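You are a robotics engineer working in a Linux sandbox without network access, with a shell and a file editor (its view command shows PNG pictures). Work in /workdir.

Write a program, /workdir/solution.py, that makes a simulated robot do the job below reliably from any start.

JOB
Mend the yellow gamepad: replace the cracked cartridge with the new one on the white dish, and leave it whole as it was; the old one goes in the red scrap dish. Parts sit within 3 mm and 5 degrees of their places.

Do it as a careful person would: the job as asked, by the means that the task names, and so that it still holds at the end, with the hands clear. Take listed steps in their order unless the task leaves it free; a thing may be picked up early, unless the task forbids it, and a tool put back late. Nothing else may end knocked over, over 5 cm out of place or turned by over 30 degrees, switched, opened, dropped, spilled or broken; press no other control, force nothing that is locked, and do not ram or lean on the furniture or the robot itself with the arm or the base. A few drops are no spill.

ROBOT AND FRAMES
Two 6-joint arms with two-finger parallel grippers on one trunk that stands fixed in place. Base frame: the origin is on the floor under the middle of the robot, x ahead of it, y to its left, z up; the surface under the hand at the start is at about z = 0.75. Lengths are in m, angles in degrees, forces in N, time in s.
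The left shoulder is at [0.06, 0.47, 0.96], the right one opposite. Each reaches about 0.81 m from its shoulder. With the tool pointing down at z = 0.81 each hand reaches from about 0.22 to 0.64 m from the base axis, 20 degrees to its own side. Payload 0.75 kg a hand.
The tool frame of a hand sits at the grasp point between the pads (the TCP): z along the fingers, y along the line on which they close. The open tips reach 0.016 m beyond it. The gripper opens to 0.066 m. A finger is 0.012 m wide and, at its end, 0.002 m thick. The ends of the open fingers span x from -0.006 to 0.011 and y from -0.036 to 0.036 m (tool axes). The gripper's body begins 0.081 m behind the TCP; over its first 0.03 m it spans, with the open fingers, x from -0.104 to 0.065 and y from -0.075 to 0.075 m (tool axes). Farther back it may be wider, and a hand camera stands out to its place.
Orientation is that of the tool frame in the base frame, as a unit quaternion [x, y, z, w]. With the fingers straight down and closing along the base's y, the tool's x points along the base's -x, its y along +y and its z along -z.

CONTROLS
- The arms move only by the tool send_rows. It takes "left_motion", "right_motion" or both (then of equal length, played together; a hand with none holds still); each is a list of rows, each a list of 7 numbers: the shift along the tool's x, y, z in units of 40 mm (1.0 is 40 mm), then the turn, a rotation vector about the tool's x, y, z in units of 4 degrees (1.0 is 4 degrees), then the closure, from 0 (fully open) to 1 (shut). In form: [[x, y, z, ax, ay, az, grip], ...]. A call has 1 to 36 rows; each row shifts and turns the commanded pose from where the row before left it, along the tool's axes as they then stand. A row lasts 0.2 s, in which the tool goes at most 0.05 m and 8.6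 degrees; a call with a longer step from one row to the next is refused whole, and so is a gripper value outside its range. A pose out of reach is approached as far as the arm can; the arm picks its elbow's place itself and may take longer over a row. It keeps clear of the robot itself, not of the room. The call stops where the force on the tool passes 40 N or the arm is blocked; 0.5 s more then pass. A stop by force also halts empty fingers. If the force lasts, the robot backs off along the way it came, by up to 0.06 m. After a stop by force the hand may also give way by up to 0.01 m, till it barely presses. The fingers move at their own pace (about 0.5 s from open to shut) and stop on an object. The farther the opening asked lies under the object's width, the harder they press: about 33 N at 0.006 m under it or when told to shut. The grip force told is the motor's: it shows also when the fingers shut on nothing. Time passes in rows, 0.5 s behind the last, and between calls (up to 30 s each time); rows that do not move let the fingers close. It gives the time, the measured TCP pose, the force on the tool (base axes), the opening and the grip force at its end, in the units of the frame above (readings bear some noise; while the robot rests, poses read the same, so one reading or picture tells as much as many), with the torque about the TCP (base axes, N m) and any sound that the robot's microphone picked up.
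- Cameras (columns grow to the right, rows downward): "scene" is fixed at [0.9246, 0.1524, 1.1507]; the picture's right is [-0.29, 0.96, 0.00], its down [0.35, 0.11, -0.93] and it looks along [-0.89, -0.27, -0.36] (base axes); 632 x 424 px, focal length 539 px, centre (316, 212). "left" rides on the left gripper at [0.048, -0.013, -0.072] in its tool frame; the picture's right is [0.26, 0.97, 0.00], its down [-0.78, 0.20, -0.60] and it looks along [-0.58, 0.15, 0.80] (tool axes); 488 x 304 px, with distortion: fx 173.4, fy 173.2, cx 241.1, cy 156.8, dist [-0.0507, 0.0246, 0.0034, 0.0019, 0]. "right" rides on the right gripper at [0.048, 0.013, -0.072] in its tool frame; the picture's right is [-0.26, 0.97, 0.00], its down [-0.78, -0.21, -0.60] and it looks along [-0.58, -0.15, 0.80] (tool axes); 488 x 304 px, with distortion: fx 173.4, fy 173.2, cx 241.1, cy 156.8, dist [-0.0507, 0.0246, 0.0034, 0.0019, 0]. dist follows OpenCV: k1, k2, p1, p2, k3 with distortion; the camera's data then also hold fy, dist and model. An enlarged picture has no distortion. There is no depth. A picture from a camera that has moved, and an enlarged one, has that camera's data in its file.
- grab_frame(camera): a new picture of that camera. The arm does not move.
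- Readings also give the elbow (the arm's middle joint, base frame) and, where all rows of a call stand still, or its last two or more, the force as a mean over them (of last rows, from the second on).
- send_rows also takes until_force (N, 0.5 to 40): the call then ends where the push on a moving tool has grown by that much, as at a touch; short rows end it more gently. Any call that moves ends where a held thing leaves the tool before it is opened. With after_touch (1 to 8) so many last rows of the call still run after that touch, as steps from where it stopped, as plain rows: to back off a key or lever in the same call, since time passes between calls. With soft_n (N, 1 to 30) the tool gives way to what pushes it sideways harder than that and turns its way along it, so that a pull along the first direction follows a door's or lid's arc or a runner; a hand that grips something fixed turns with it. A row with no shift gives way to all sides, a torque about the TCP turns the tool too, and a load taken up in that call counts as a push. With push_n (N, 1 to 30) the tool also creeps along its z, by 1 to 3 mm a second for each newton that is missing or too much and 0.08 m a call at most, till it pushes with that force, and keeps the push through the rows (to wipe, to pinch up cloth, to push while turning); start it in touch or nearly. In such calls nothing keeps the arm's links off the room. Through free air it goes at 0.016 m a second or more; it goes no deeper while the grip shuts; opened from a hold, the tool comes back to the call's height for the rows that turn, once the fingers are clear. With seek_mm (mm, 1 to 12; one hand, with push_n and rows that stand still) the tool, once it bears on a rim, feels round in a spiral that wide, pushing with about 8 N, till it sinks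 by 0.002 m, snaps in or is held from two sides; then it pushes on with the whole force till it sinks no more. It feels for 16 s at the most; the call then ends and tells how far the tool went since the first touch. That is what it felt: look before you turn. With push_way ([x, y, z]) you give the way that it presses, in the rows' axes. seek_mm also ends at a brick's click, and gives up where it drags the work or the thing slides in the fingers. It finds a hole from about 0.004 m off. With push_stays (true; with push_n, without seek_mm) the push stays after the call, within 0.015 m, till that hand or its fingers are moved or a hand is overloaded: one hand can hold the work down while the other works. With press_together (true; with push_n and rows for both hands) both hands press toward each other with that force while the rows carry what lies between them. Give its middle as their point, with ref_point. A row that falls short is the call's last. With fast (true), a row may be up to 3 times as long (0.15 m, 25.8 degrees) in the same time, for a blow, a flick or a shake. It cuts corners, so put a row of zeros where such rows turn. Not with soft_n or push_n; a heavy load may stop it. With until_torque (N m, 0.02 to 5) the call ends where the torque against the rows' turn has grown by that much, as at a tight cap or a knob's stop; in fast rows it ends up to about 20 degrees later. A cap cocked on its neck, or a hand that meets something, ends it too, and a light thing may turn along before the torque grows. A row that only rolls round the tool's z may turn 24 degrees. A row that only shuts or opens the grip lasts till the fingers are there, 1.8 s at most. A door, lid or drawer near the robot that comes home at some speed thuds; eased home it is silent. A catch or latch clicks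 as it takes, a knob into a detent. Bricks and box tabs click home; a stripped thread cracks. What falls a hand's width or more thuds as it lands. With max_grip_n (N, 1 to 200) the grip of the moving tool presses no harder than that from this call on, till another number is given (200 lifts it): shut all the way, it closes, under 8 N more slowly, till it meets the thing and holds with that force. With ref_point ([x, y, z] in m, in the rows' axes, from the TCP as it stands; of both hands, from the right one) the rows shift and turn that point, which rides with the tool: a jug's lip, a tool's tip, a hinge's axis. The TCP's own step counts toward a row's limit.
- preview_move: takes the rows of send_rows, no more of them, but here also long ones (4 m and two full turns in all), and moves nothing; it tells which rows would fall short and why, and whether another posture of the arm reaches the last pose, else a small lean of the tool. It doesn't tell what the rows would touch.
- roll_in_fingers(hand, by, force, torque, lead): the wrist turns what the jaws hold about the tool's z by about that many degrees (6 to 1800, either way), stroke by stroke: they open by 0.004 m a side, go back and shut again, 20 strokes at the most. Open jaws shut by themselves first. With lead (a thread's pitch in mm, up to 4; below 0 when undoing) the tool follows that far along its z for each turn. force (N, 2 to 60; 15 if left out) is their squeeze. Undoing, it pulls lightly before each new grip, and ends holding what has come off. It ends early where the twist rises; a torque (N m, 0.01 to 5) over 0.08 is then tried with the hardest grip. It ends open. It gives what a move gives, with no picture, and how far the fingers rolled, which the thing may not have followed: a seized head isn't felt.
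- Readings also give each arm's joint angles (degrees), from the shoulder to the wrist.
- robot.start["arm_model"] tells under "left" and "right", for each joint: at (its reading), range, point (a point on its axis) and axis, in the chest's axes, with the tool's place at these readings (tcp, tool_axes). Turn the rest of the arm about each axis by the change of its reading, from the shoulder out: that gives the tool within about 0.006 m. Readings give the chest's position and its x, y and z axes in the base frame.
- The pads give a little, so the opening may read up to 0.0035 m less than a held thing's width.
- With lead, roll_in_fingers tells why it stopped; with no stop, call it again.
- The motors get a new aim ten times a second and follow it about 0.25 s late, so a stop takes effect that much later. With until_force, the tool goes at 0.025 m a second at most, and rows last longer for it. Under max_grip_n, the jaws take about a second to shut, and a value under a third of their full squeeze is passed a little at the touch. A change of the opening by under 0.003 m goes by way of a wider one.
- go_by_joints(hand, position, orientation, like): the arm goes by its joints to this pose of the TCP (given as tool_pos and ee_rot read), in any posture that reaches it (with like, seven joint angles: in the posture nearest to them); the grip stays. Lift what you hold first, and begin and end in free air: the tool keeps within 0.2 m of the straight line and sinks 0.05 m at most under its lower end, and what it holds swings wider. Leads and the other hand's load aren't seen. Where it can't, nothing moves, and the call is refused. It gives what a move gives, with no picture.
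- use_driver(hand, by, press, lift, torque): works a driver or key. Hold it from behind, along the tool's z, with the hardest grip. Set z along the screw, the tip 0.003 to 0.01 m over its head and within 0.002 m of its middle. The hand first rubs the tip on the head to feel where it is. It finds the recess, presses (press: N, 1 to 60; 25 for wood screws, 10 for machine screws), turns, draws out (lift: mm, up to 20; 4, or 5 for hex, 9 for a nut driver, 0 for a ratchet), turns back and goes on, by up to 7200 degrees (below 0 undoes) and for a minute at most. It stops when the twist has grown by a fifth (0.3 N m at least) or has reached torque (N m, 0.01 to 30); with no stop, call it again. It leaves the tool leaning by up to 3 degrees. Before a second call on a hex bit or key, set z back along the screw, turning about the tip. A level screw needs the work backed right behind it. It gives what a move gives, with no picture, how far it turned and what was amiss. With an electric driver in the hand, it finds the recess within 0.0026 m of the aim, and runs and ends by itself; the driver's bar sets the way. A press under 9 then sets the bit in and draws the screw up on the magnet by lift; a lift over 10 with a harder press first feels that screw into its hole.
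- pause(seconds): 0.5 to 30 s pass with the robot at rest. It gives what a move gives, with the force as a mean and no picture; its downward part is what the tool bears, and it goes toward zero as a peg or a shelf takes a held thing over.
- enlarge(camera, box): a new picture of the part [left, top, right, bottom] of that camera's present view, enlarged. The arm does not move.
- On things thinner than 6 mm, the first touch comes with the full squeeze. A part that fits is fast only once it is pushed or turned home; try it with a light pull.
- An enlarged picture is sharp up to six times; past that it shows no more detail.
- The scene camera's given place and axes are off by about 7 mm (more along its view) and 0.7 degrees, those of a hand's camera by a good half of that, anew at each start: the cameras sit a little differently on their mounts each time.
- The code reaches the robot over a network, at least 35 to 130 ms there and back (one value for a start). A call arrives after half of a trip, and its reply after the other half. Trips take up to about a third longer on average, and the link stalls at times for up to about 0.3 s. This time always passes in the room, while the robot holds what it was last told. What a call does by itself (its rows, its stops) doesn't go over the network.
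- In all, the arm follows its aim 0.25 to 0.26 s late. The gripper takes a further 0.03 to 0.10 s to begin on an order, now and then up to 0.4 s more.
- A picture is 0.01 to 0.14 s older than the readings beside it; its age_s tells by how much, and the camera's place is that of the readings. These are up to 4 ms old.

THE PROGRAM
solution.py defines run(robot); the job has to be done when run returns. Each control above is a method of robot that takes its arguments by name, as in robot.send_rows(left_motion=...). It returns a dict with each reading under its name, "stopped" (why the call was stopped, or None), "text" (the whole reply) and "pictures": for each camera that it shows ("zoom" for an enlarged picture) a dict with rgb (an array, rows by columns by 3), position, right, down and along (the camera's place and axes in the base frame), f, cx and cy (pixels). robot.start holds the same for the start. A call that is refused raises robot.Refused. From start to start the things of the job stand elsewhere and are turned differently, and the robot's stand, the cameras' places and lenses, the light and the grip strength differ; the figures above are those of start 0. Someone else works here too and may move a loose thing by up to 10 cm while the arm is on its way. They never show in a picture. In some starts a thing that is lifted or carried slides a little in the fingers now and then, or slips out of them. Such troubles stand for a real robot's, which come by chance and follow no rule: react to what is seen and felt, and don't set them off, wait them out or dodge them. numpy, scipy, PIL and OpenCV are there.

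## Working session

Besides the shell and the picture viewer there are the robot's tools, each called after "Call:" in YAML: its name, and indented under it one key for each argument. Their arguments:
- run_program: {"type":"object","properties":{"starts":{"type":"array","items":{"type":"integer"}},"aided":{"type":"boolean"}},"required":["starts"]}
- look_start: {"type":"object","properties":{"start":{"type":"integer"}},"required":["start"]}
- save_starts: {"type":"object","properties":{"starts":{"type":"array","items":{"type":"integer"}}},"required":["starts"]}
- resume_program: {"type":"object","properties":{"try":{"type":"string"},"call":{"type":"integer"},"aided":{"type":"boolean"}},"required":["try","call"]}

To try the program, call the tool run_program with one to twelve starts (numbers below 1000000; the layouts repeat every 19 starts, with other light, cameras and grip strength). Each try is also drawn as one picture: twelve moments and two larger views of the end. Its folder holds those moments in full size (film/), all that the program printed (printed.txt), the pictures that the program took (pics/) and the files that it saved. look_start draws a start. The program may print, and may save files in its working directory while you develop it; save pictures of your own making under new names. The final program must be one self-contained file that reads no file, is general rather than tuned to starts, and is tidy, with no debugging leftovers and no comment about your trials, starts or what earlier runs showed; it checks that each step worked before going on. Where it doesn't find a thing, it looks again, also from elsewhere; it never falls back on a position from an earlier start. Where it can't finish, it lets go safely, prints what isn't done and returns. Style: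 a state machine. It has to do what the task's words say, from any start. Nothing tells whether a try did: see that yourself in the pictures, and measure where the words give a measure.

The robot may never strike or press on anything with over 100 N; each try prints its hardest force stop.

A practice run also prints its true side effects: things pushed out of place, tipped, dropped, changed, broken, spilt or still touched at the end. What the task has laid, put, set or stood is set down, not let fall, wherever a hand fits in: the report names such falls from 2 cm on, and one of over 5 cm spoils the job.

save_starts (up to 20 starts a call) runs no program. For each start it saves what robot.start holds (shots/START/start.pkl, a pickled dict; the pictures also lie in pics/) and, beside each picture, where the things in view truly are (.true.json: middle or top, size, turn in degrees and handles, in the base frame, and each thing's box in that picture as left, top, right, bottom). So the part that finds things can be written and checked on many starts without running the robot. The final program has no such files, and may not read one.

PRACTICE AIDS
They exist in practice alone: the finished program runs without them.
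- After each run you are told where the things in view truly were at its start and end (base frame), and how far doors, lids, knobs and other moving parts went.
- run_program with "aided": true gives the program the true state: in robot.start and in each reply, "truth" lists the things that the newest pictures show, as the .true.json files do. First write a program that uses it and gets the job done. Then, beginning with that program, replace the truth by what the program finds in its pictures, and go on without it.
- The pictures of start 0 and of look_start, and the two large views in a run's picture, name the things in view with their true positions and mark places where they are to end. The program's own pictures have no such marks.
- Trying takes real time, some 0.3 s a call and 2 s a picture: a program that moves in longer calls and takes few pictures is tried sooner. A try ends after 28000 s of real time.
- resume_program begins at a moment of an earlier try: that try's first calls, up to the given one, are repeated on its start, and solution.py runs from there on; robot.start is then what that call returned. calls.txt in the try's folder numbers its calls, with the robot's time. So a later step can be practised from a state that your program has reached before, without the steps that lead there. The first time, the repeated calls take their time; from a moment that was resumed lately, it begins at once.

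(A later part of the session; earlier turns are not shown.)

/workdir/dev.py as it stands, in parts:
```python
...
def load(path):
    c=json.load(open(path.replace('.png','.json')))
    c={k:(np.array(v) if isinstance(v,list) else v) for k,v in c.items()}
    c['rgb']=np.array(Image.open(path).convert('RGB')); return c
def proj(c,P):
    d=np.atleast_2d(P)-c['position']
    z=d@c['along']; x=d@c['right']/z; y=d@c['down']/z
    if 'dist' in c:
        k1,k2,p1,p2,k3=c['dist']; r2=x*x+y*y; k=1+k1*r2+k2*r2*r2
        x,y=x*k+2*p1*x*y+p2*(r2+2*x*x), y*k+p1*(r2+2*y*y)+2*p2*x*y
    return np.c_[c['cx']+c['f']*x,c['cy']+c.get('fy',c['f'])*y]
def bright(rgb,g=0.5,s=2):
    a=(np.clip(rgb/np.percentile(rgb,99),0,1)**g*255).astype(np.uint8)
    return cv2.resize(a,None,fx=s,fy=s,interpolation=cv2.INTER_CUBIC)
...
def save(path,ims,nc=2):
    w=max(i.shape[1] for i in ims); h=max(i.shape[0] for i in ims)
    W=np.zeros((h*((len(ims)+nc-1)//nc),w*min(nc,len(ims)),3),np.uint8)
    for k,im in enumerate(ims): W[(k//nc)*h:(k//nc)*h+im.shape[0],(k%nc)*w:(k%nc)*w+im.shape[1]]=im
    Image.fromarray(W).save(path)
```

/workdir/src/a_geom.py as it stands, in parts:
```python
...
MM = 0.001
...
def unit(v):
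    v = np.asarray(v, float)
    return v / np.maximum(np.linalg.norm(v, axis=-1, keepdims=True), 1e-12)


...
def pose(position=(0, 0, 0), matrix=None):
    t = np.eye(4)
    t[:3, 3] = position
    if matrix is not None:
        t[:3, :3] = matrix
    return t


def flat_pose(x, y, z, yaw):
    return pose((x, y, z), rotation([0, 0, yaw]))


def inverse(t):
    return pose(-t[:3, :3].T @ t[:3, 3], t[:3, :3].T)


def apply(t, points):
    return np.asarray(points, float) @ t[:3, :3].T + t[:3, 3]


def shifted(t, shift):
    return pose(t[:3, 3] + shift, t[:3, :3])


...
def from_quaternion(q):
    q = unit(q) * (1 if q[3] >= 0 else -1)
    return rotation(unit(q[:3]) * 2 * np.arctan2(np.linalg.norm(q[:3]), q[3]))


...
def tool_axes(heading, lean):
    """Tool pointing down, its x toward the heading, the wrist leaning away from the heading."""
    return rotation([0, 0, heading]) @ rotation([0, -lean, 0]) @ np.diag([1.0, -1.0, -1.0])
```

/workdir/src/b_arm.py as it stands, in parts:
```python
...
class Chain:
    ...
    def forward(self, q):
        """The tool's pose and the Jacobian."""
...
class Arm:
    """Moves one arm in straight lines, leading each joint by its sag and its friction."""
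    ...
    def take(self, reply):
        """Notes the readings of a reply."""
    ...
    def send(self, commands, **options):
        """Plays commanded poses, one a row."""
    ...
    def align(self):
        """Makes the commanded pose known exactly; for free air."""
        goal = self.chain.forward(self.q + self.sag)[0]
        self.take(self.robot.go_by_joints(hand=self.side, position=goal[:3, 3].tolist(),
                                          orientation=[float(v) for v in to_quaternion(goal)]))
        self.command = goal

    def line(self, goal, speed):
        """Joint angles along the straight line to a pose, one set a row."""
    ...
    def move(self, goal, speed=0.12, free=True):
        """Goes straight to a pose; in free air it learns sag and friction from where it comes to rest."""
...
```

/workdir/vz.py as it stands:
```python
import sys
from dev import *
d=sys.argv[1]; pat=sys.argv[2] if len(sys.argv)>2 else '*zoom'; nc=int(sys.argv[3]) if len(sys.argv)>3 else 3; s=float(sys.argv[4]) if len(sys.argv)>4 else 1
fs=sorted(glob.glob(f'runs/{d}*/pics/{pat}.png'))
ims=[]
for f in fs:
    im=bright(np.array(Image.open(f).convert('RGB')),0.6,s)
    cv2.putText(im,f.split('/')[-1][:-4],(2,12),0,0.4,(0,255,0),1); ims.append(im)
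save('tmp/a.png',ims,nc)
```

Call:
run_program:
  starts: [3]

```text
start 3: the program ran to its end; ended at 95 s after 55 calls; force stops 0; side effects: none; picture: runs/010_start3/film.png
truly, at the start (base frame, m): yellow gamepad middle [0.328, -0.185, 0.765], turned -92.0 degrees; cartridge middle [0.44, -0.024, 0.764], turned -166.0 degrees; stick cover middle [0.333, -0.185, 0.781], turned -92.0 degrees; thumb grip middle [0.334, -0.163, 0.796], turned -92.0 degrees; thumb grip middle [0.333, -0.207, 0.796], turned -92.0 degrees; red scrap dish top [0.323, -0.026, 0.754], turned -81.0 degrees; red scrap dish middle [0.323, -0.026, 0.758], turned -81.0 degrees; white dish middle [0.448, -0.188, 0.754], turned -90.0 degrees; iron's power key middle [0.578, -0.334, 0.772], slid to -0.0 (shut 0.0, open 0.002); service card middle [0.519, -0.225, 0.79], turned -90.0 degrees; cordless soldering iron middle [0.578, -0.333, 0.762], turned -90.0 degrees; soldering tray middle [0.615, -0.34, 0.757], turned -90.0 degrees; kitchen scale middle [0.66, -0.08, 0.759], turned -90.0 degrees; green circuit board middle [0.642, -0.39, 0.756], turned -90.0 degrees
truly, at the end (base frame, m): yellow gamepad middle [0.328, -0.185, 0.765], turned -92.0 degrees; cartridge middle [0.44, -0.024, 0.764], turned -166.0 degrees; stick cover middle [0.333, -0.185, 0.781], turned -92.0 degrees; thumb grip middle [0.334, -0.163, 0.796], turned -92.0 degrees; thumb grip middle [0.333, -0.207, 0.796], turned -92.0 degrees; red scrap dish top [0.323, -0.026, 0.754], turned -81.0 degrees; red scrap dish middle [0.323, -0.026, 0.758], turned -81.0 degrees; white dish middle [0.448, -0.188, 0.754], turned -90.0 degrees; kitchen scale tare button middle [0.574, -0.135,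 0.769], slid to -0.0 (shut 0.0, open 0.002); service card middle [0.519, -0.225, 0.79], turned -90.0 degrees; kitchen scale middle [0.66, -0.08, 0.759], turned -90.0 degrees; cordless soldering iron middle [0.578, -0.333, 0.762], turned -90.0 degrees; iron's power key middle [0.578, -0.334, 0.772], slid to -0.0 (shut 0.0, open 0.002); soldering tray middle [0.615, -0.34, 0.757], turned -90.0 degrees; solder reel middle [0.729, -0.278, 0.762], turned -130.0 degrees; green circuit board middle [0.642, -0.39, 0.756], turned -90.0 degrees
truly, parts that move: iron's power key slides from 0 (shut) to 2 (open) mm: -0 at the start, -0 to -0 on the way, -0 at the end; curing drawer slides from 0 (shut) to 92 (open) mm: 0 at the start, 0 to 0 on the way, 0 at the end; kitchen scale tare button slides from 0 (shut) to 2 (open) mm: -0 at the start, -0 to -0 on the way, -0 at the end
  0.41]
[-0.15 -0.09  0.17  0.25 -0.05 -0.36] [ 0.15  0.52 -0.49 -0.23  0.47  0.35] [-0.27  1.38 -1.45]
drift [ 0.1   0.1   0.29  0.35 -0.71  0.54]
q [ 48.2   43.9   62.77  15.39  59.04 131.79]
[-1.17 -0.49 -0.6   0.37  1.02 -0.01] [ 0.2  -0.34 -0.43 -0.02  0.18  0.29] [-0.26  2.72  5.88]
[-0.07 -1.72  0.95 -0.66  1.39 -0.99] [ 0.17 -0.02 -1.04  0.23  0.48  0.11] [0.35 4.17 6.11]
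[-1.21  0.59 -3.9   0.32  4.01 -0.09] [ 0.01  0.5  -0.53  0.1   0.    0.1 ] [ 0.92  1.48 -1.96]
[-0.38 -1.5   0.32  1.59  2.14 -0.36] [ 0.06 -0.25 -0.76  0.19  0.16 -0.04] [1.28 3.1  6.92]
[ 0.61  0.18  0.38  0.05 -0.75  0.26] [-0.08  0.14 -0.57 -0.07  0.28  0.15] [1.69 0.45 1.63]
[ 1.09  3.88 -6.09 -0.7   3.18  1.03] [-0.14  0.59 -0.77  0.3   0.28 -0.08] [ 1.53  1.05 -1.43]
[-2.72 -1.14  3.84  3.19 -3.1  -3.57] [ 0.25 -0.25 -0.73  0.11  0.35  0.03] [-0.38  3.78  6.51]
[-0.38  2.45 -3.76 -0.1   1.31 -1.07] [ 0.27  0.21 -0.35  0.21 -0.2   0.26] [-1.03  3.6   0.19]
[ 0.07  0.24 -0.06 -0.1   0.12  0.11] [ 0.05  0.19 -0.02  0.25  0.08 -0.01] [-1.25  0.59 -1.65]
[-0.13  0.02 -0.4   0.16  0.07 -0.22] [ 0.12  0.01 -0.17  0.16 -0.22  0.06] [-0.03  2.15  1.17]
[-0.27 -0.05  0.65  0.29 -0.82 -0.58] [ 0.17 -0.01 -1.22  0.02  0.72  0.15] [0.87 3.65 6.66]
[ 0.08  0.31 -0.06 -0.1  -0.29  0.24] [ 0.07  0.04  0.    0.2   0.3  -0.28] [-1.82  0.28 -0.41]
[ 0.36  0.22 -0.01 -0.02 -0.32  0.15] [ 0.1  -0.03 -0.3  -0.01  0.18  0.17] [-0.17  1.3   1.83]
[-0.   -0.44  1.35 -0.07 -0.95 -0.37] [-0.02 -0.28 -0.74  0.12  0.58  0.13] [1.37 1.92 6.76]
[ 0.25  0.02 -0.58 -0.15  0.27  0.76] [ 0.11 -0.   -0.3  -0.04 -0.15  0.35] [0.82 1.94 1.73]
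[-0.41  0.01  0.47  0.15 -0.56 -0.45] [ 0.11  0.01 -0.53  0.07 -0.04  0.16] [1.13 2.83 2.9 ]
[-0.   -0.03  0.12 -0.01  0.03  0.05] [ 0.01  0.   -0.66  0.08  0.32 -0.23] [1.33 1.93 3.48]
[-0.09 -0.11  0.24  0.04 -0.13 -0.14] [ 0.02 -0.09 -0.46 -0.06  0.05  0.34] [1.71 1.66 3.27]
[ 0.02 -0.24  0.57 -0.01 -0.34 -0.08] [ 0.03 -0.17 -0.97 -0.1   0.64  0.44] [2.23 2.44 6.53]
[-0.03 -0.33  0.5  -0.   -0.27 -0.05] [ 0.18 -0.31 -0.66 -0.11  0.65  0.32] [0.25 2.56 6.16]
[-0.07  0.12 -0.07  0.04  0.   -0.04] [ 0.12  0.03  0.19 -0.07  0.13  0.19] [-1.97 -0.41 -1.44]
[ 0.09 -0.13  0.23  0.15 -0.26 -0.  ] [ 0.03 -0.08 -0.6   0.02  0.49  0.09] [0.93 1.64 3.76]
[ 0.06 -0.1   0.16  0.07 -0.06  0.04] [ 0.04 -0.09 -0.76  0.06  0.59 -0.08] [1.19 2.28 4.71]
[-0.04  0.12 -0.31 -0.    0.18  0.05] [ 0.06  0.14 -0.34 -0.05  0.15  0.11] [0.32 1.02 0.29]
drift [ 0.1  -0.01  0.    0.28  0.26 -1.08]
```

```bash
cd /workdir; cat runs/010*/printed.txt | head -36
```

```text
q [ 36.83   9.7  121.44  25.6   39.23 108.29]
[ 1.93  3.19 -2.46 -1.17 -0.09  2.43] [-0.1   0.33 -0.32  0.44  0.37 -0.18] [ 0.14  0.88 -0.65]
[-1.51  0.73 -1.44  0.37  1.19 -1.97] [ 0.19  0.36 -0.14 -0.06 -0.12 -0.08] [-0.27  1.08 -1.8 ]
[ 1.42  0.86  0.31  1.11 -1.73  0.42] [-0.22  0.31 -0.36  0.04  0.19 -0.05] [ 1.9  -0.03 -0.52]
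[-0.38 -2.08  1.24 -0.02  2.22 -0.55] [ 0.05  0.39 -0.3   0.39 -0.01 -0.25] [ 0.49  1.84 -0.96]
[-0.46  2.25 -3.85 -1.09  1.95  0.71] [ 0.14  0.41 -0.36 -0.01  0.18  0.18] [ 0.05  1.46 -1.18]
[ 0.65 -2.02  1.54  2.49  0.29 -1.49] [ 0.14  0.38 -0.33  0.08 -0.12 -0.07] [ 0.88  1.91 -0.9 ]
[ 0.14  1.14  1.57  0.96 -3.63 -1.23] [ 0.05  0.35 -0.41 -0.02  0.25  0.19] [ 0.57  1.27 -0.53]
[ 2.1   0.03 -0.1  -0.34 -0.81  2.66] [-0.02 -0.01 -0.07  0.07  0.62  0.07] [-1.59 -0.38  0.17]
[-0.04  0.15 -0.71 -0.49  0.65  0.63] [ 0.23  0.19 -0.41  0.04  0.1   0.13] [0.28 2.57 0.64]
[ 0.63 -0.45  0.13 -0.45 -0.12  1.01] [ 0.11  0.34 -0.5  -0.09  0.4   0.37] [ 0.32  1.65 -0.13]
[ 0.52 -0.39  0.19 -0.52  0.09  1.04] [ 0.11  0.38 -0.58 -0.18  0.18  0.28] [1.43 2.05 0.  ]
[ 0.05 -0.02 -0.65 -0.22  0.74  0.52] [ 0.03  0.54 -0.45  0.23  0.31 -0.11] [ 0.22  1.53 -1.49]
[ 0.12  0.29  0.34  0.47 -0.8  -0.21] [-0.07  0.32 -0.49 -0.03  0.31  0.28] [1.45 1.05 0.06]
[-0.02  0.43 -0.22 -0.04 -0.5   0.05] [ 0.22  0.36 -0.16  0.15  0.4  -0.06] [-2.2   1.08 -1.75]
[ 0.51  0.2   0.21  0.17 -0.45  0.18] [ 0.05  0.24 -0.49 -0.11  0.06  0.02] [1.78 1.92 0.69]
[ 0.15  0.15  0.53  0.31 -0.61  0.14] [ 0.07  0.15 -0.57  0.1   0.1  -0.18] [1.97 2.78 1.74]
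[-0.06 -0.07 -0.01 -0.01  0.07 -0.09] [ 0.23  0.39  0.02 -0.11  0.09  0.61] [-2.01  0.18 -2.76]
[ 0.07  0.1  -0.06 -0.01 -0.14  0.13] [ 0.04  0.12 -0.11 -0.    0.51  0.15] [-1.45 -0.09 -0.6 ]
[-0.01  0.01  0.21  0.17 -0.19 -0.26] [ 0.19  0.02 -0.61 -0.54  0.33  1.02] [1.47 2.31 2.24]
[ 0.06 -0.1   0.21  0.08 -0.16 -0.09] [ 0.01  0.41 -0.27  0.09  0.35  0.11] [-0.43  0.55 -1.55]
[-0.08  0.2  -0.21  0.14  0.14 -0.08] [ 0.19  0.19 -0.13 -0.14  0.01  0.24] [-0.52  0.95 -0.76]
[ 0.03 -0.06  0.17  0.02 -0.11 -0.06] [-0.06  0.48 -0.4   0.06  0.27  0.12] [ 0.79  0.79 -1.36]
[ 0.05  0.04 -0.21 -0.25  0.12  0.34] [ 0.04  0.03 -0.22 -0.23  0.45  0.43] [-0.44  0.26  0.41]
[-0.15 -0.09  0.17  0.25 -0.05 -0.36] [ 0.15  0.52 -0.49 -0.23  0.47  0.35] [-0.27  1.38 -1.45]
drift [ 0.1   0.1   0.29  0.35 -0.71  0.54]
q [ 48.2   43.9   62.77  15.39  59.04 131.79]
[-1.17 -0.49 -0.6   0.37  1.02 -0.01] [ 0.2  -0.34 -0.43 -0.02  0.18  0.29] [-0.26  2.72  5.88]
[-0.07 -1.72  0.95 -0.66  1.39 -0.99] [ 0.17 -0.02 -1.04  0.23  0.48  0.11] [0.35 4.17 6.11]
[-1.21  0.59 -3.9   0.32  4.01 -0.09] [ 0.01  0.5  -0.53  0.1   0.    0.1 ] [ 0.92  1.48 -1.96]
[-0.38 -1.5   0.32  1.59  2.14 -0.36] [ 0.06 -0.25 -0.76  0.19  0.16 -0.04] [1.28 3.1  6.92]
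[ 0.61  0.18  0.38  0.05 -0.75  0.26] [-0.08  0.14 -0.57 -0.07  0.28  0.15] [1.69 0.45 1.63]
[ 1.09  3.88 -6.09 -0.7   3.18  1.03] [-0.14  0.59 -0.77  0.3   0.28 -0.08] [ 1.53  1.05 -1.43]
[-2.72 -1.14  3.84  3.19 -3.1  -3.57] [ 0.25 -0.25 -0.73  0.11  0.35  0.03] [-0.38  3.78  6.51]
[-0.38  2.45 -3.76 -0.1   1.31 -1.07] [ 0.27  0.21 -0.35  0.21 -0.2   0.26] [-1.03  3.6   0.19]
[ 0.07  0.24 -0.06 -0.1   0.12  0.11] [ 0.05  0.19 -0.02  0.25  0.08 -0.01] [-1.25  0.59 -1.65]
```

```bash
cd /workdir; cat src/a_geom.py src/b_arm.py > solution.py; cat >> solution.py <<'EOF'
import pickle
np.set_printoptions(precision=2,suppress=True,linewidth=200)
def run(robot):
    heard=[]
    A={h:Arm(robot,h,heard) for h in ('right','left')}
    for a in A.values(): a.align()
    a=A['right']
    a.move(pose([0.33,-0.2,0.86],tool_axes(np.pi/2,np.radians(20))))
    q0=a.q.copy()
    def cmd(dq,n):
        a.send([a.chain.forward(q0+a.sag+np.radians(dq))[0]]*n)
        print(n,np.array(dq,float),np.degrees(a.q-q0),'e',np.array(dq)-np.degrees(a.q-q0))
    one=np.array([1,1,-1,1,1,1.])
    for n in (1,1,3,3,8):
        cmd(one*1.5,n); cmd(-one*1.5,n)
    for k in range(12): cmd(one*(-1.5+0.25*(k+1)),1)
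    for k in range(4): cmd(one*1.5,1)
    for j in range(6):
        d=one*1.5; d[j]*=-1; cmd(d,2); cmd(one*1.5,2)
EOF
```

```text
(no output)
```

Call:
run_program:
  starts: [3]

```text
start 3: the program ran to its end; ended at 47 s after 41 calls; force stops 0; side effects: none; picture: runs/011_start3/film.png
truly, at the start (base frame, m): yellow gamepad middle [0.328, -0.185, 0.765], turned -92.0 degrees; cartridge middle [0.44, -0.024, 0.764], turned -166.0 degrees; stick cover middle [0.333, -0.185, 0.781], turned -92.0 degrees; thumb grip middle [0.334, -0.163, 0.796], turned -92.0 degrees; thumb grip middle [0.333, -0.207, 0.796], turned -92.0 degrees; red scrap dish top [0.323, -0.026, 0.754], turned -81.0 degrees; red scrap dish middle [0.323, -0.026, 0.758], turned -81.0 degrees; white dish middle [0.448, -0.188, 0.754], turned -90.0 degrees; iron's power key middle [0.578, -0.334, 0.772], slid to -0.0 (shut 0.0, open 0.002); service card middle [0.519, -0.225, 0.79], turned -90.0 degrees; cordless soldering iron middle [0.578, -0.333, 0.762], turned -90.0 degrees; soldering tray middle [0.615, -0.34, 0.757], turned -90.0 degrees; kitchen scale middle [0.66, -0.08, 0.759], turned -90.0 degrees; green circuit board middle [0.642, -0.39, 0.756], turned -90.0 degrees
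truly, at the end (base frame, m): yellow gamepad middle [0.328, -0.185, 0.765], turned -92.0 degrees; cartridge middle [0.44, -0.024, 0.764], turned -166.0 degrees; stick cover middle [0.333, -0.185, 0.781], turned -92.0 degrees; thumb grip middle [0.334, -0.163, 0.796], turned -92.0 degrees; thumb grip middle [0.333, -0.207, 0.796], turned -92.0 degrees; red scrap dish top [0.323, -0.026, 0.754], turned -81.0 degrees; white dish middle [0.448, -0.188, 0.754], turned -90.0 degrees; red scrap dish middle [0.323, -0.026, 0.758], turned -81.0 degrees; service card middle [0.519, -0.225, 0.79], turned -90.0 degrees; cordless soldering iron middle [0.578, -0.333, 0.762], turned -90.0 degrees; iron's power key middle [0.578, -0.334, 0.772], slid to -0.0 (shut 0.0, open 0.002); soldering tray middle [0.615, -0.34, 0.757], turned -90.0 degrees; kitchen scale middle [0.66, -0.08, 0.759], turned -90.0 degrees; green circuit board middle [0.642, -0.39, 0.756], turned -90.0 degrees; solder reel middle [0.729, -0.278, 0.762], turned -130.0 degrees
truly, parts that move: iron's power key slides from 0 (shut) to 2 (open) mm: -0 at the start, -0 to -0 on the way, -0 at the end
0.11  1.16 -0.92  0.23  0.69 -0.09]
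1 [ 0.25  0.25 -0.25  0.25  0.25  0.25] [ 0.1  -0.78  0.42  0.08 -0.17  0.3 ] e [ 0.15  1.03 -0.67  0.17  0.42 -0.05]
1 [ 0.5  0.5 -0.5  0.5  0.5  0.5] [ 0.31 -0.48  0.05  0.07  0.32  0.68] e [ 0.19  0.98 -0.55  0.43  0.18 -0.18]
1 [ 0.75  0.75 -0.75  0.75  0.75  0.75] [ 0.54 -0.41  0.    0.61  0.32  0.72] e [ 0.21  1.16 -0.75  0.14  0.43  0.03]
1 [ 1.  1. -1.  1.  1.  1.] [ 0.91 -0.21 -0.12  0.58  0.39  1.19] e [ 0.09  1.21 -0.88  0.42  0.61 -0.19]
1 [ 1.25  1.25 -1.25  1.25  1.25  1.25] [ 0.98  0.25 -0.58  0.85  1.02  1.26] e [ 0.27  1.   -0.67  0.4   0.23 -0.01]
1 [ 1.5  1.5 -1.5  1.5  1.5  1.5] [ 1.42  0.38 -0.68  1.18  1.01  1.69] e [ 0.08  1.12 -0.82  0.32  0.49 -0.19]
1 [ 1.5  1.5 -1.5  1.5  1.5  1.5] [ 1.42  0.39 -0.7   1.28  1.02  1.58] e [ 0.08  1.11 -0.8   0.22  0.48 -0.08]
1 [ 1.5  1.5 -1.5  1.5  1.5  1.5] [ 1.43  0.39 -0.72  1.29  1.02  1.58] e [ 0.07  1.11 -0.78  0.21  0.48 -0.08]
1 [ 1.5  1.5 -1.5  1.5  1.5  1.5] [ 1.43  0.4  -0.76  1.28  1.04  1.59] e [ 0.07  1.1  -0.74  0.22  0.46 -0.09]
1 [ 1.5  1.5 -1.5  1.5  1.5  1.5] [ 1.44  0.38 -0.78  1.29  1.05  1.59] e [ 0.06  1.12 -0.72  0.21  0.45 -0.09]
2 [-1.5  1.5 -1.5  1.5  1.5  1.5] [-1.52  0.47 -0.9   1.29  1.3   1.39] e [ 0.02  1.03 -0.6   0.21  0.2   0.11]
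2 [ 1.5  1.5 -1.5  1.5  1.5  1.5] [ 1.44  0.51 -0.93  1.38  1.36  1.49] e [ 0.06  0.99 -0.57  0.12  0.14  0.01]
2 [ 1.5 -1.5 -1.5  1.5  1.5  1.5] [ 1.51 -1.34 -1.    1.33  1.41  1.51] e [-0.01 -0.16 -0.5   0.17  0.09 -0.01]
2 [ 1.5  1.5 -1.5  1.5  1.5  1.5] [ 1.45  0.1  -0.96  1.61  1.25  1.1 ] e [ 0.05  1.4  -0.54 -0.11  0.25  0.4 ]
2 [1.5 1.5 1.5 1.5 1.5 1.5] [1.49 0.28 1.54 1.4  1.24 1.18] e [ 0.01  1.22 -0.04  0.1   0.26  0.32]
2 [ 1.5  1.5 -1.5  1.5  1.5  1.5] [ 1.46  0.55 -0.97  1.22  1.29  1.41] e [ 0.04  0.95 -0.53  0.28  0.21  0.09]
2 [ 1.5  1.5 -1.5 -1.5  1.5  1.5] [ 1.45  0.59 -1.   -1.41  1.3   1.48] e [ 0.05  0.91 -0.5  -0.09  0.2   0.02]
2 [ 1.5  1.5 -1.5  1.5  1.5  1.5] [ 1.48  0.61 -1.03  1.41  1.29  1.09] e [ 0.02  0.89 -0.47  0.09  0.21  0.41]
2 [ 1.5  1.5 -1.5  1.5 -1.5  1.5] [ 1.45  0.66 -1.05  1.5  -1.22  1.5 ] e [ 0.05  0.84 -0.45 -0.   -0.28  0.  ]
2 [ 1.5  1.5 -1.5  1.5  1.5  1.5] [ 1.46  0.67 -1.09  1.3   1.21  1.5 ] e [ 0.04  0.83 -0.41  0.2   0.29 -0.  ]
2 [ 1.5  1.5 -1.5  1.5  1.5 -1.5] [ 1.45  0.68 -1.08  1.38  1.21 -1.3 ] e [ 0.05  0.82 -0.42  0.12  0.29 -0.2 ]
2 [ 1.5  1.5 -1.5  1.5  1.5  1.5] [ 1.44  0.69 -1.1   1.39  1.32  1.29] e [ 0.06  0.81 -0.4   0.11  0.18  0.21]
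```

```bash
cd /workdir; cat runs/011*/printed.txt | head -22
```

```text
1 [ 1.5  1.5 -1.5  1.5  1.5  1.5] [ 1.43  0.5  -0.83  1.09  1.07  1.79] e [ 0.07  1.   -0.67  0.41  0.43 -0.29]
1 [-1.5 -1.5  1.5 -1.5 -1.5 -1.5] [-1.3  -1.09  1.1  -1.62 -1.11 -0.82] e [-0.2  -0.41  0.4   0.12 -0.39 -0.68]
1 [ 1.5  1.5 -1.5  1.5  1.5  1.5] [ 1.32  0.35 -0.69  1.28  1.14  1.18] e [ 0.18  1.15 -0.81  0.22  0.36  0.32]
1 [-1.5 -1.5  1.5 -1.5 -1.5 -1.5] [-1.32 -1.19  1.31 -1.81 -1.38 -0.8 ] e [-0.18 -0.31  0.19  0.31 -0.12 -0.7 ]
3 [ 1.5  1.5 -1.5  1.5  1.5  1.5] [ 1.48  0.42 -0.85  1.18  1.13  1.7 ] e [ 0.02  1.08 -0.65  0.32  0.37 -0.2 ]
3 [-1.5 -1.5  1.5 -1.5 -1.5 -1.5] [-1.47 -1.17  1.21 -1.8  -1.3  -1.29] e [-0.03 -0.33  0.29  0.3  -0.2  -0.21]
3 [ 1.5  1.5 -1.5  1.5  1.5  1.5] [ 1.25  0.59 -0.97  1.3   1.23  1.09] e [ 0.25  0.91 -0.53  0.2   0.27  0.41]
3 [-1.5 -1.5  1.5 -1.5 -1.5 -1.5] [-1.43 -1.12  0.92 -1.92 -0.99 -0.9 ] e [-0.07 -0.38  0.58  0.42 -0.51 -0.6 ]
8 [ 1.5  1.5 -1.5  1.5  1.5  1.5] [ 1.21  0.48 -1.07  1.08  1.53  1.18] e [ 0.29  1.02 -0.43  0.42 -0.03  0.32]
8 [-1.5 -1.5  1.5 -1.5 -1.5 -1.5] [-1.54 -1.44  1.37 -1.88 -1.41 -1.29] e [ 0.04 -0.06  0.13  0.38 -0.09 -0.21]
1 [-1.25 -1.25  1.25 -1.25 -1.25 -1.25] [-1.46 -1.49  1.42 -1.51 -1.41 -1.31] e [ 0.21  0.24 -0.17  0.26  0.16  0.06]
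1 [-1. -1.  1. -1. -1. -1.] [-1.16 -1.46  1.38 -1.4  -0.91 -0.91] e [ 0.16  0.46 -0.38  0.4  -0.09 -0.09]
1 [-0.75 -0.75  0.75 -0.75 -0.75 -0.75] [-0.82 -1.5   1.39 -1.33 -0.87 -0.61] e [ 0.07  0.75 -0.64  0.58  0.12 -0.14]
1 [-0.5 -0.5  0.5 -0.5 -0.5 -0.5] [-0.64 -1.47  1.21 -1.09 -0.77 -0.1 ] e [ 0.14  0.97 -0.71  0.59  0.27 -0.4 ]
1 [-0.25 -0.25  0.25 -0.25 -0.25 -0.25] [-0.43 -1.31  1.05 -0.71 -0.75 -0.12] e [ 0.18  1.06 -0.8   0.46  0.5  -0.13]
1 [ 0.  0. -0.  0.  0.  0.] [-0.11 -1.16  0.92 -0.23 -0.69  0.09] e [ 0.11  1.16 -0.92  0.23  0.69 -0.09]
1 [ 0.25  0.25 -0.25  0.25  0.25  0.25] [ 0.1  -0.78  0.42  0.08 -0.17  0.3 ] e [ 0.15  1.03 -0.67  0.17  0.42 -0.05]
1 [ 0.5  0.5 -0.5  0.5  0.5  0.5] [ 0.31 -0.48  0.05  0.07  0.32  0.68] e [ 0.19  0.98 -0.55  0.43  0.18 -0.18]
1 [ 0.75  0.75 -0.75  0.75  0.75  0.75] [ 0.54 -0.41  0.    0.61  0.32  0.72] e [ 0.21  1.16 -0.75  0.14  0.43  0.03]
1 [ 1.  1. -1.  1.  1.  1.] [ 0.91 -0.21 -0.12  0.58  0.39  1.19] e [ 0.09  1.21 -0.88  0.42  0.61 -0.19]
1 [ 1.25  1.25 -1.25  1.25  1.25  1.25] [ 0.98  0.25 -0.58  0.85  1.02  1.26] e [ 0.27  1.   -0.67  0.4   0.23 -0.01]
1 [ 1.5  1.5 -1.5  1.5  1.5  1.5] [ 1.42  0.38 -0.68  1.18  1.01  1.69] e [ 0.08  1.12 -0.82  0.32  0.49 -0.19]
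```

```bash
cd /workdir; cat > src/x_dev.py <<'EOF'

import pickle
np.set_printoptions(precision=2,suppress=True,linewidth=200)
def tr(r,name): return [t for t in r['truth'] if t['name']==name and 'centre' in t]
def showtruth(r):
    print('   ',' '.join('%s %s y%d t%d;'%(t['name'].split()[0][:5],np.round(np.array(t['centre'])*1000).astype(int),t['yaw'],t['tilt']) for t in r['truth'] if 'centre' in t and t['name'] in ('yellow gamepad','cartridge','cracked cartridge','stick cover','thumb grip')))
def cam_mount(robot,side):
    s=robot.start; c=s['pictures'][side]
    T=pose(s[side+'_tool_pos'],from_quaternion(np.array(s[side+'_ee_rot'])))
    return inverse(T)@pose(c['position'],np.c_[c['right'],c['down'],c['along']])
def look_pose(mount,target,dist,heading,lean):
    T=pose((0,0,0),tool_axes(heading,lean)); C=T@mount
    return shifted(T,np.array(target)-dist*unit(-C[:3,3]+T[:3,:3]@[0.012,0,0])-C[:3,3])
def zoom_at(robot,side,u,v,k):
    w,h=488/k/2,304/k/2
    return robot.enlarge(camera=side,box=[int(u-w),int(v-h),int(u+w),int(v+h)])
EOF
cat src/a_geom.py src/b_arm.py src/x_dev.py > solution.py; cat >> solution.py <<'EOF'
def run(robot):
    heard=[]
    A={h:Arm(robot,h,heard) for h in ('right','left')}
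    for a in A.values(): a.align()
    A['left'].move(pose([0.3,0.35,1.0],tool_axes(np.pi,0)))
    a=A['right']; M=cam_mount(robot,'right'); print(M)
    g=np.array(tr(robot.start,'yellow gamepad')[0]['centre']); g[2]=0.778
    log=[]
    def shot(u,v,k,tag):
        r=zoom_at(robot,'right',u,v,k); log.append(dict(tag=tag,pic=r['pictures']['zoom'],pose=a.pose,gap=a.gap))
    for i,(hd,ln,d) in enumerate([(180,30,0.2),(180,0,0.2),(90,20,0.2),(90,-10,0.2),(225,-5,0.2),(135,-15,0.2),(270,0,0.2),(180,-20,0.2)]):
        T=look_pose(M,g,d,np.radians(hd),np.radians(ln))
        a.move(T,0.2); a.take(robot.pause(seconds=1))
        c=robot.grab_frame(camera='right')['pictures']['right']; log.append(dict(tag=('full',i),pic=c,pose=a.pose,gap=a.gap))
        dd=g-c['position']; u=c['cx']+c['f']*(dd@c['right'])/(dd@c['along']); v=c['cy']+c['f']*(dd@c['down'])/(dd@c['along'])
        shot(u,v,2.2,('pad',i))
        shot(u,v,4,('pad',i))
    pickle.dump(log,open('log.pkl','wb'))
EOF
```

```text
(no output)
```

Call:
run_program:
  starts: [3]
  aided: true

```text
start 3: the program ran to its end; ended at 57 s after 43 calls; force stops 0; side effects: none; picture: runs/012_start3/film.png
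truly, at the start (base frame, m): yellow gamepad middle [0.328, -0.185, 0.765], turned -92.0 degrees; cartridge middle [0.44, -0.024, 0.764], turned -166.0 degrees; stick cover middle [0.333, -0.185, 0.781], turned -92.0 degrees; thumb grip middle [0.334, -0.163, 0.796], turned -92.0 degrees; thumb grip middle [0.333, -0.207, 0.796], turned -92.0 degrees; red scrap dish top [0.323, -0.026, 0.754], turned -81.0 degrees; red scrap dish middle [0.323, -0.026, 0.758], turned -81.0 degrees; white dish middle [0.448, -0.188, 0.754], turned -90.0 degrees; iron's power key middle [0.578, -0.334, 0.772], slid to -0.0 (shut 0.0, open 0.002); service card middle [0.519, -0.225, 0.79], turned -90.0 degrees; cordless soldering iron middle [0.578, -0.333, 0.762], turned -90.0 degrees; soldering tray middle [0.615, -0.34, 0.757], turned -90.0 degrees; kitchen scale middle [0.66, -0.08, 0.759], turned -90.0 degrees; green circuit board middle [0.642, -0.39, 0.756], turned -90.0 degrees
truly, at the end (base frame, m): yellow gamepad middle [0.328, -0.185, 0.765], turned -92.0 degrees; cartridge middle [0.44, -0.024, 0.764], turned -166.0 degrees; stick cover middle [0.333, -0.185, 0.781], turned -92.0 degrees; thumb grip middle [0.334, -0.163, 0.796], turned -92.0 degrees; thumb grip middle [0.333, -0.207, 0.796], turned -92.0 degrees; red scrap dish top [0.323, -0.026, 0.754], turned -81.0 degrees; red scrap dish middle [0.323, -0.026, 0.758], turned -81.0 degrees; white dish middle [0.448, -0.188, 0.754], turned -90.0 degrees; service card middle [0.519, -0.225, 0.79], turned -90.0 degrees; kitchen scale tare button middle [0.574, -0.135, 0.769], slid to -0.0 (shut 0.0, open 0.002); cordless soldering iron middle [0.578, -0.333, 0.762], turned -90.0 degrees; iron's power key middle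 [0.578, -0.334, 0.772], slid to -0.0 (shut 0.0, open 0.002); soldering tray middle [0.615, -0.34, 0.757], turned -90.0 degrees; kitchen scale middle [0.66, -0.08, 0.759], turned -90.0 degrees
truly, parts that move: iron's power key slides from 0 (shut) to 2 (open) mm: -0 at the start, -0 to -0 on the way, -0 at the end; kitchen scale tare button slides from 0 (shut) to 2 (open) mm: -0 at the start, -0 to -0 on the way, -0 at the end
[[-0.26 -0.78 -0.58  0.05]
 [ 0.97 -0.21 -0.15  0.01]
 [-0.   -0.6   0.8  -0.07]
 [ 0.    0.    0.    1.  ]]
```

```bash
cd /workdir; python3 vz.py 012 '*zoom' 4
```

```text
(no output)
```

View /workdir/tmp/a.png

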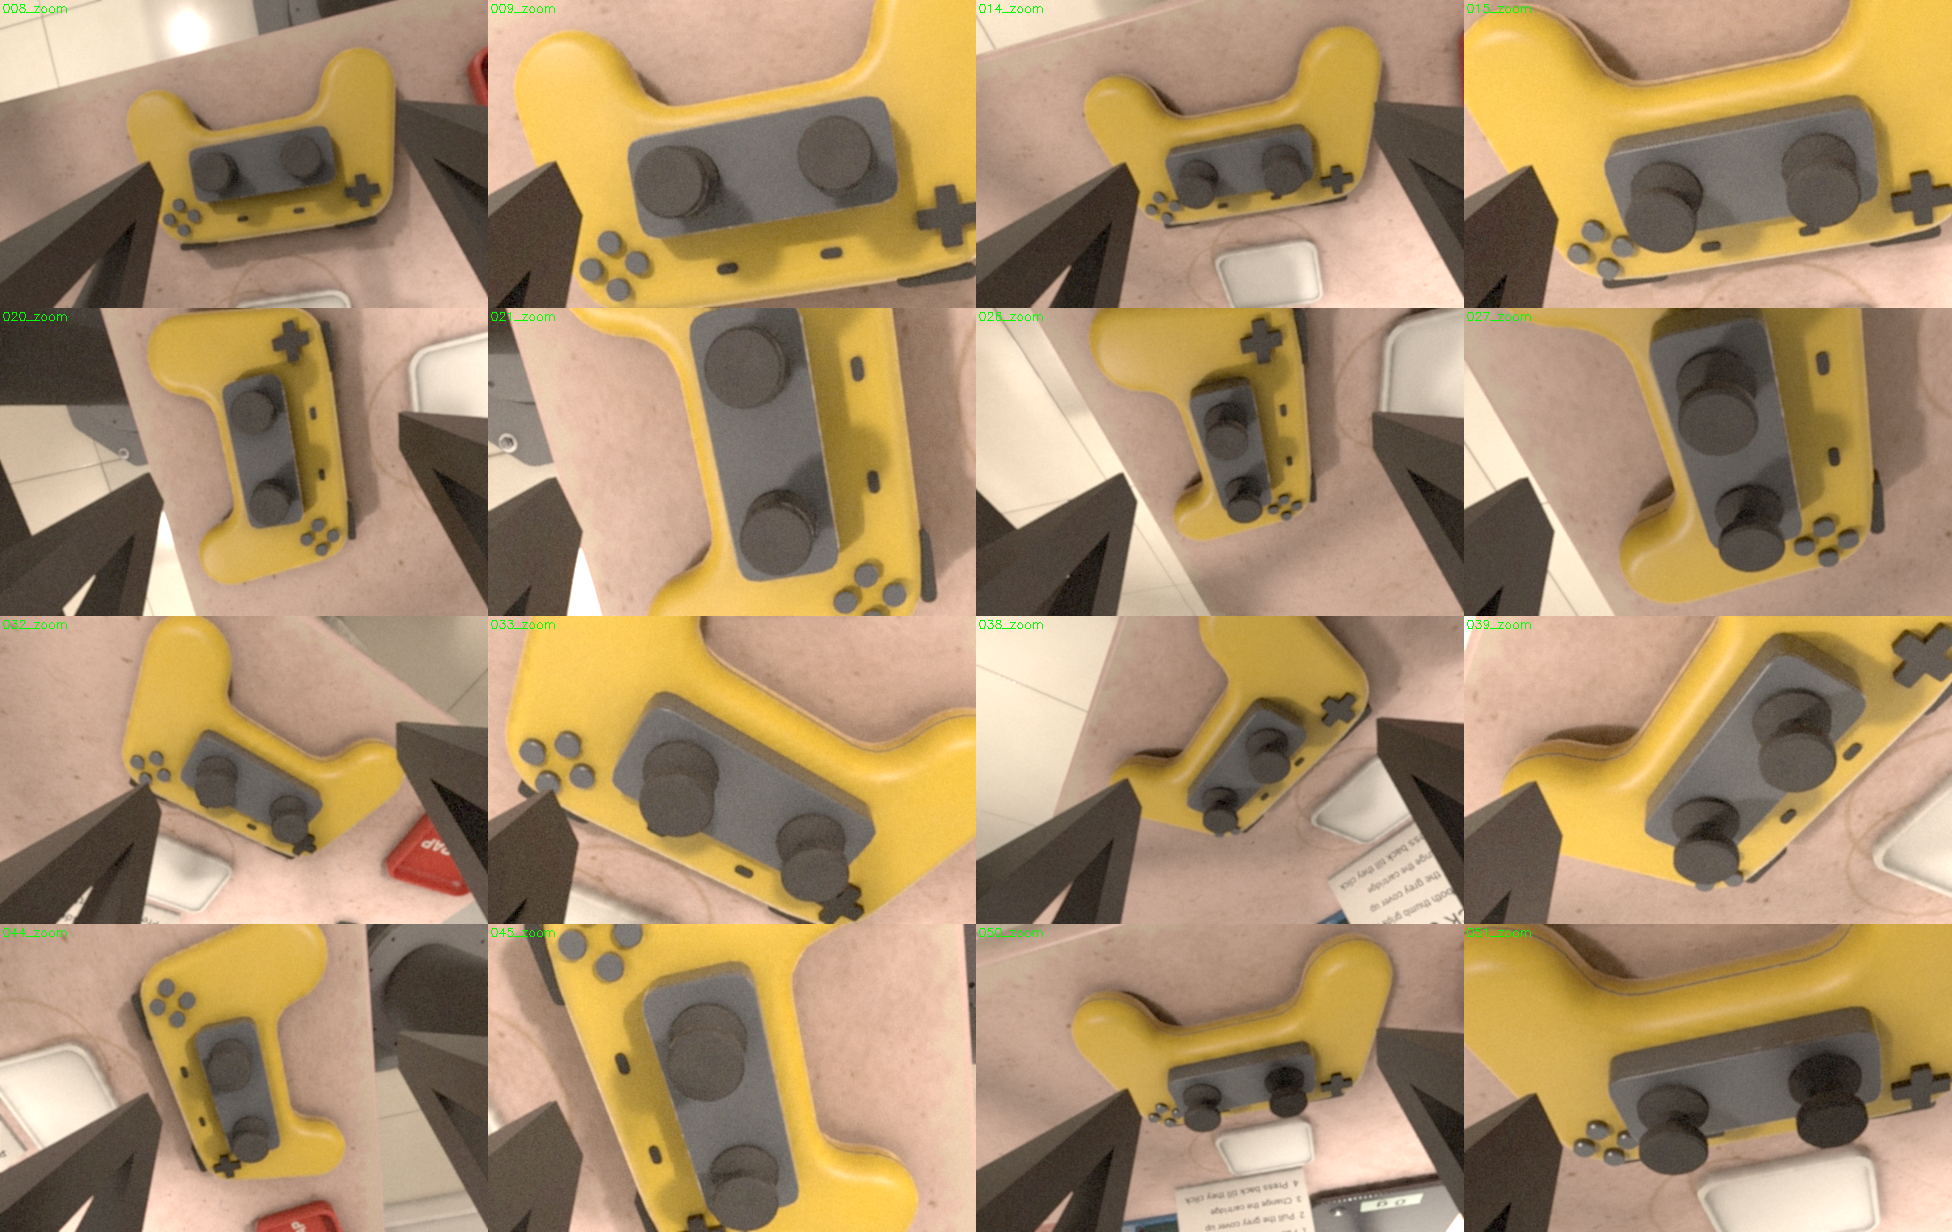

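```bash
cd /workdir; cat > t3.py <<'EOF'
from dev import *
exec(open('src/a_geom.py').read())
L=pickle.load(open('runs/012_start3/log.pkl','rb'))
G=flat_pose(0.3334,-0.185,0.75,np.radians(-92))
c=L[1]['pic']
# rough PnP from cover corners / buttons picked by eye in the 008 picture
def rect(c,z,s=6,ext=(-90,90,-70,60)):
    X,Y=np.meshgrid(np.arange(ext[0],ext[1],1/s),np.arange(ext[3],ext[2],-1/s))
    P=apply(G,np.c_[X.ravel(),Y.ravel(),np.full(X.size,z)]*MM)
    uv=proj(c,P).astype(np.float32)
    im=cv2.remap(bright(c['rgb'],0.6,1),uv[:,0].reshape(X.shape),uv[:,1].reshape(X.shape),cv2.INTER_CUBIC)
    for x in range(ext[0],ext[1],10):
        cv2.line(im,((x-ext[0])*s,0),((x-ext[0])*s,im.shape[0]),(0,120,255) if x else (255,0,0),1); cv2.putText(im,str(x),((x-ext[0])*s+2,12),0,0.4,(0,0,255))
    for y in range(ext[2],ext[3],10):
        cv2.line(im,(0,(ext[3]-y)*s),(im.shape[1],(ext[3]-y)*s),(0,120,255) if y else (255,0,0),1); cv2.putText(im,str(y),(2,(ext[3]-y)*s-2),0,0.4,(0,0,255))
    return im
save('tmp/a.png',[rect(L[1]['pic'],22,5),rect(L[7]['pic'],22,5)],2)
EOF
python3 t3.py
```

```text
(no output)
```

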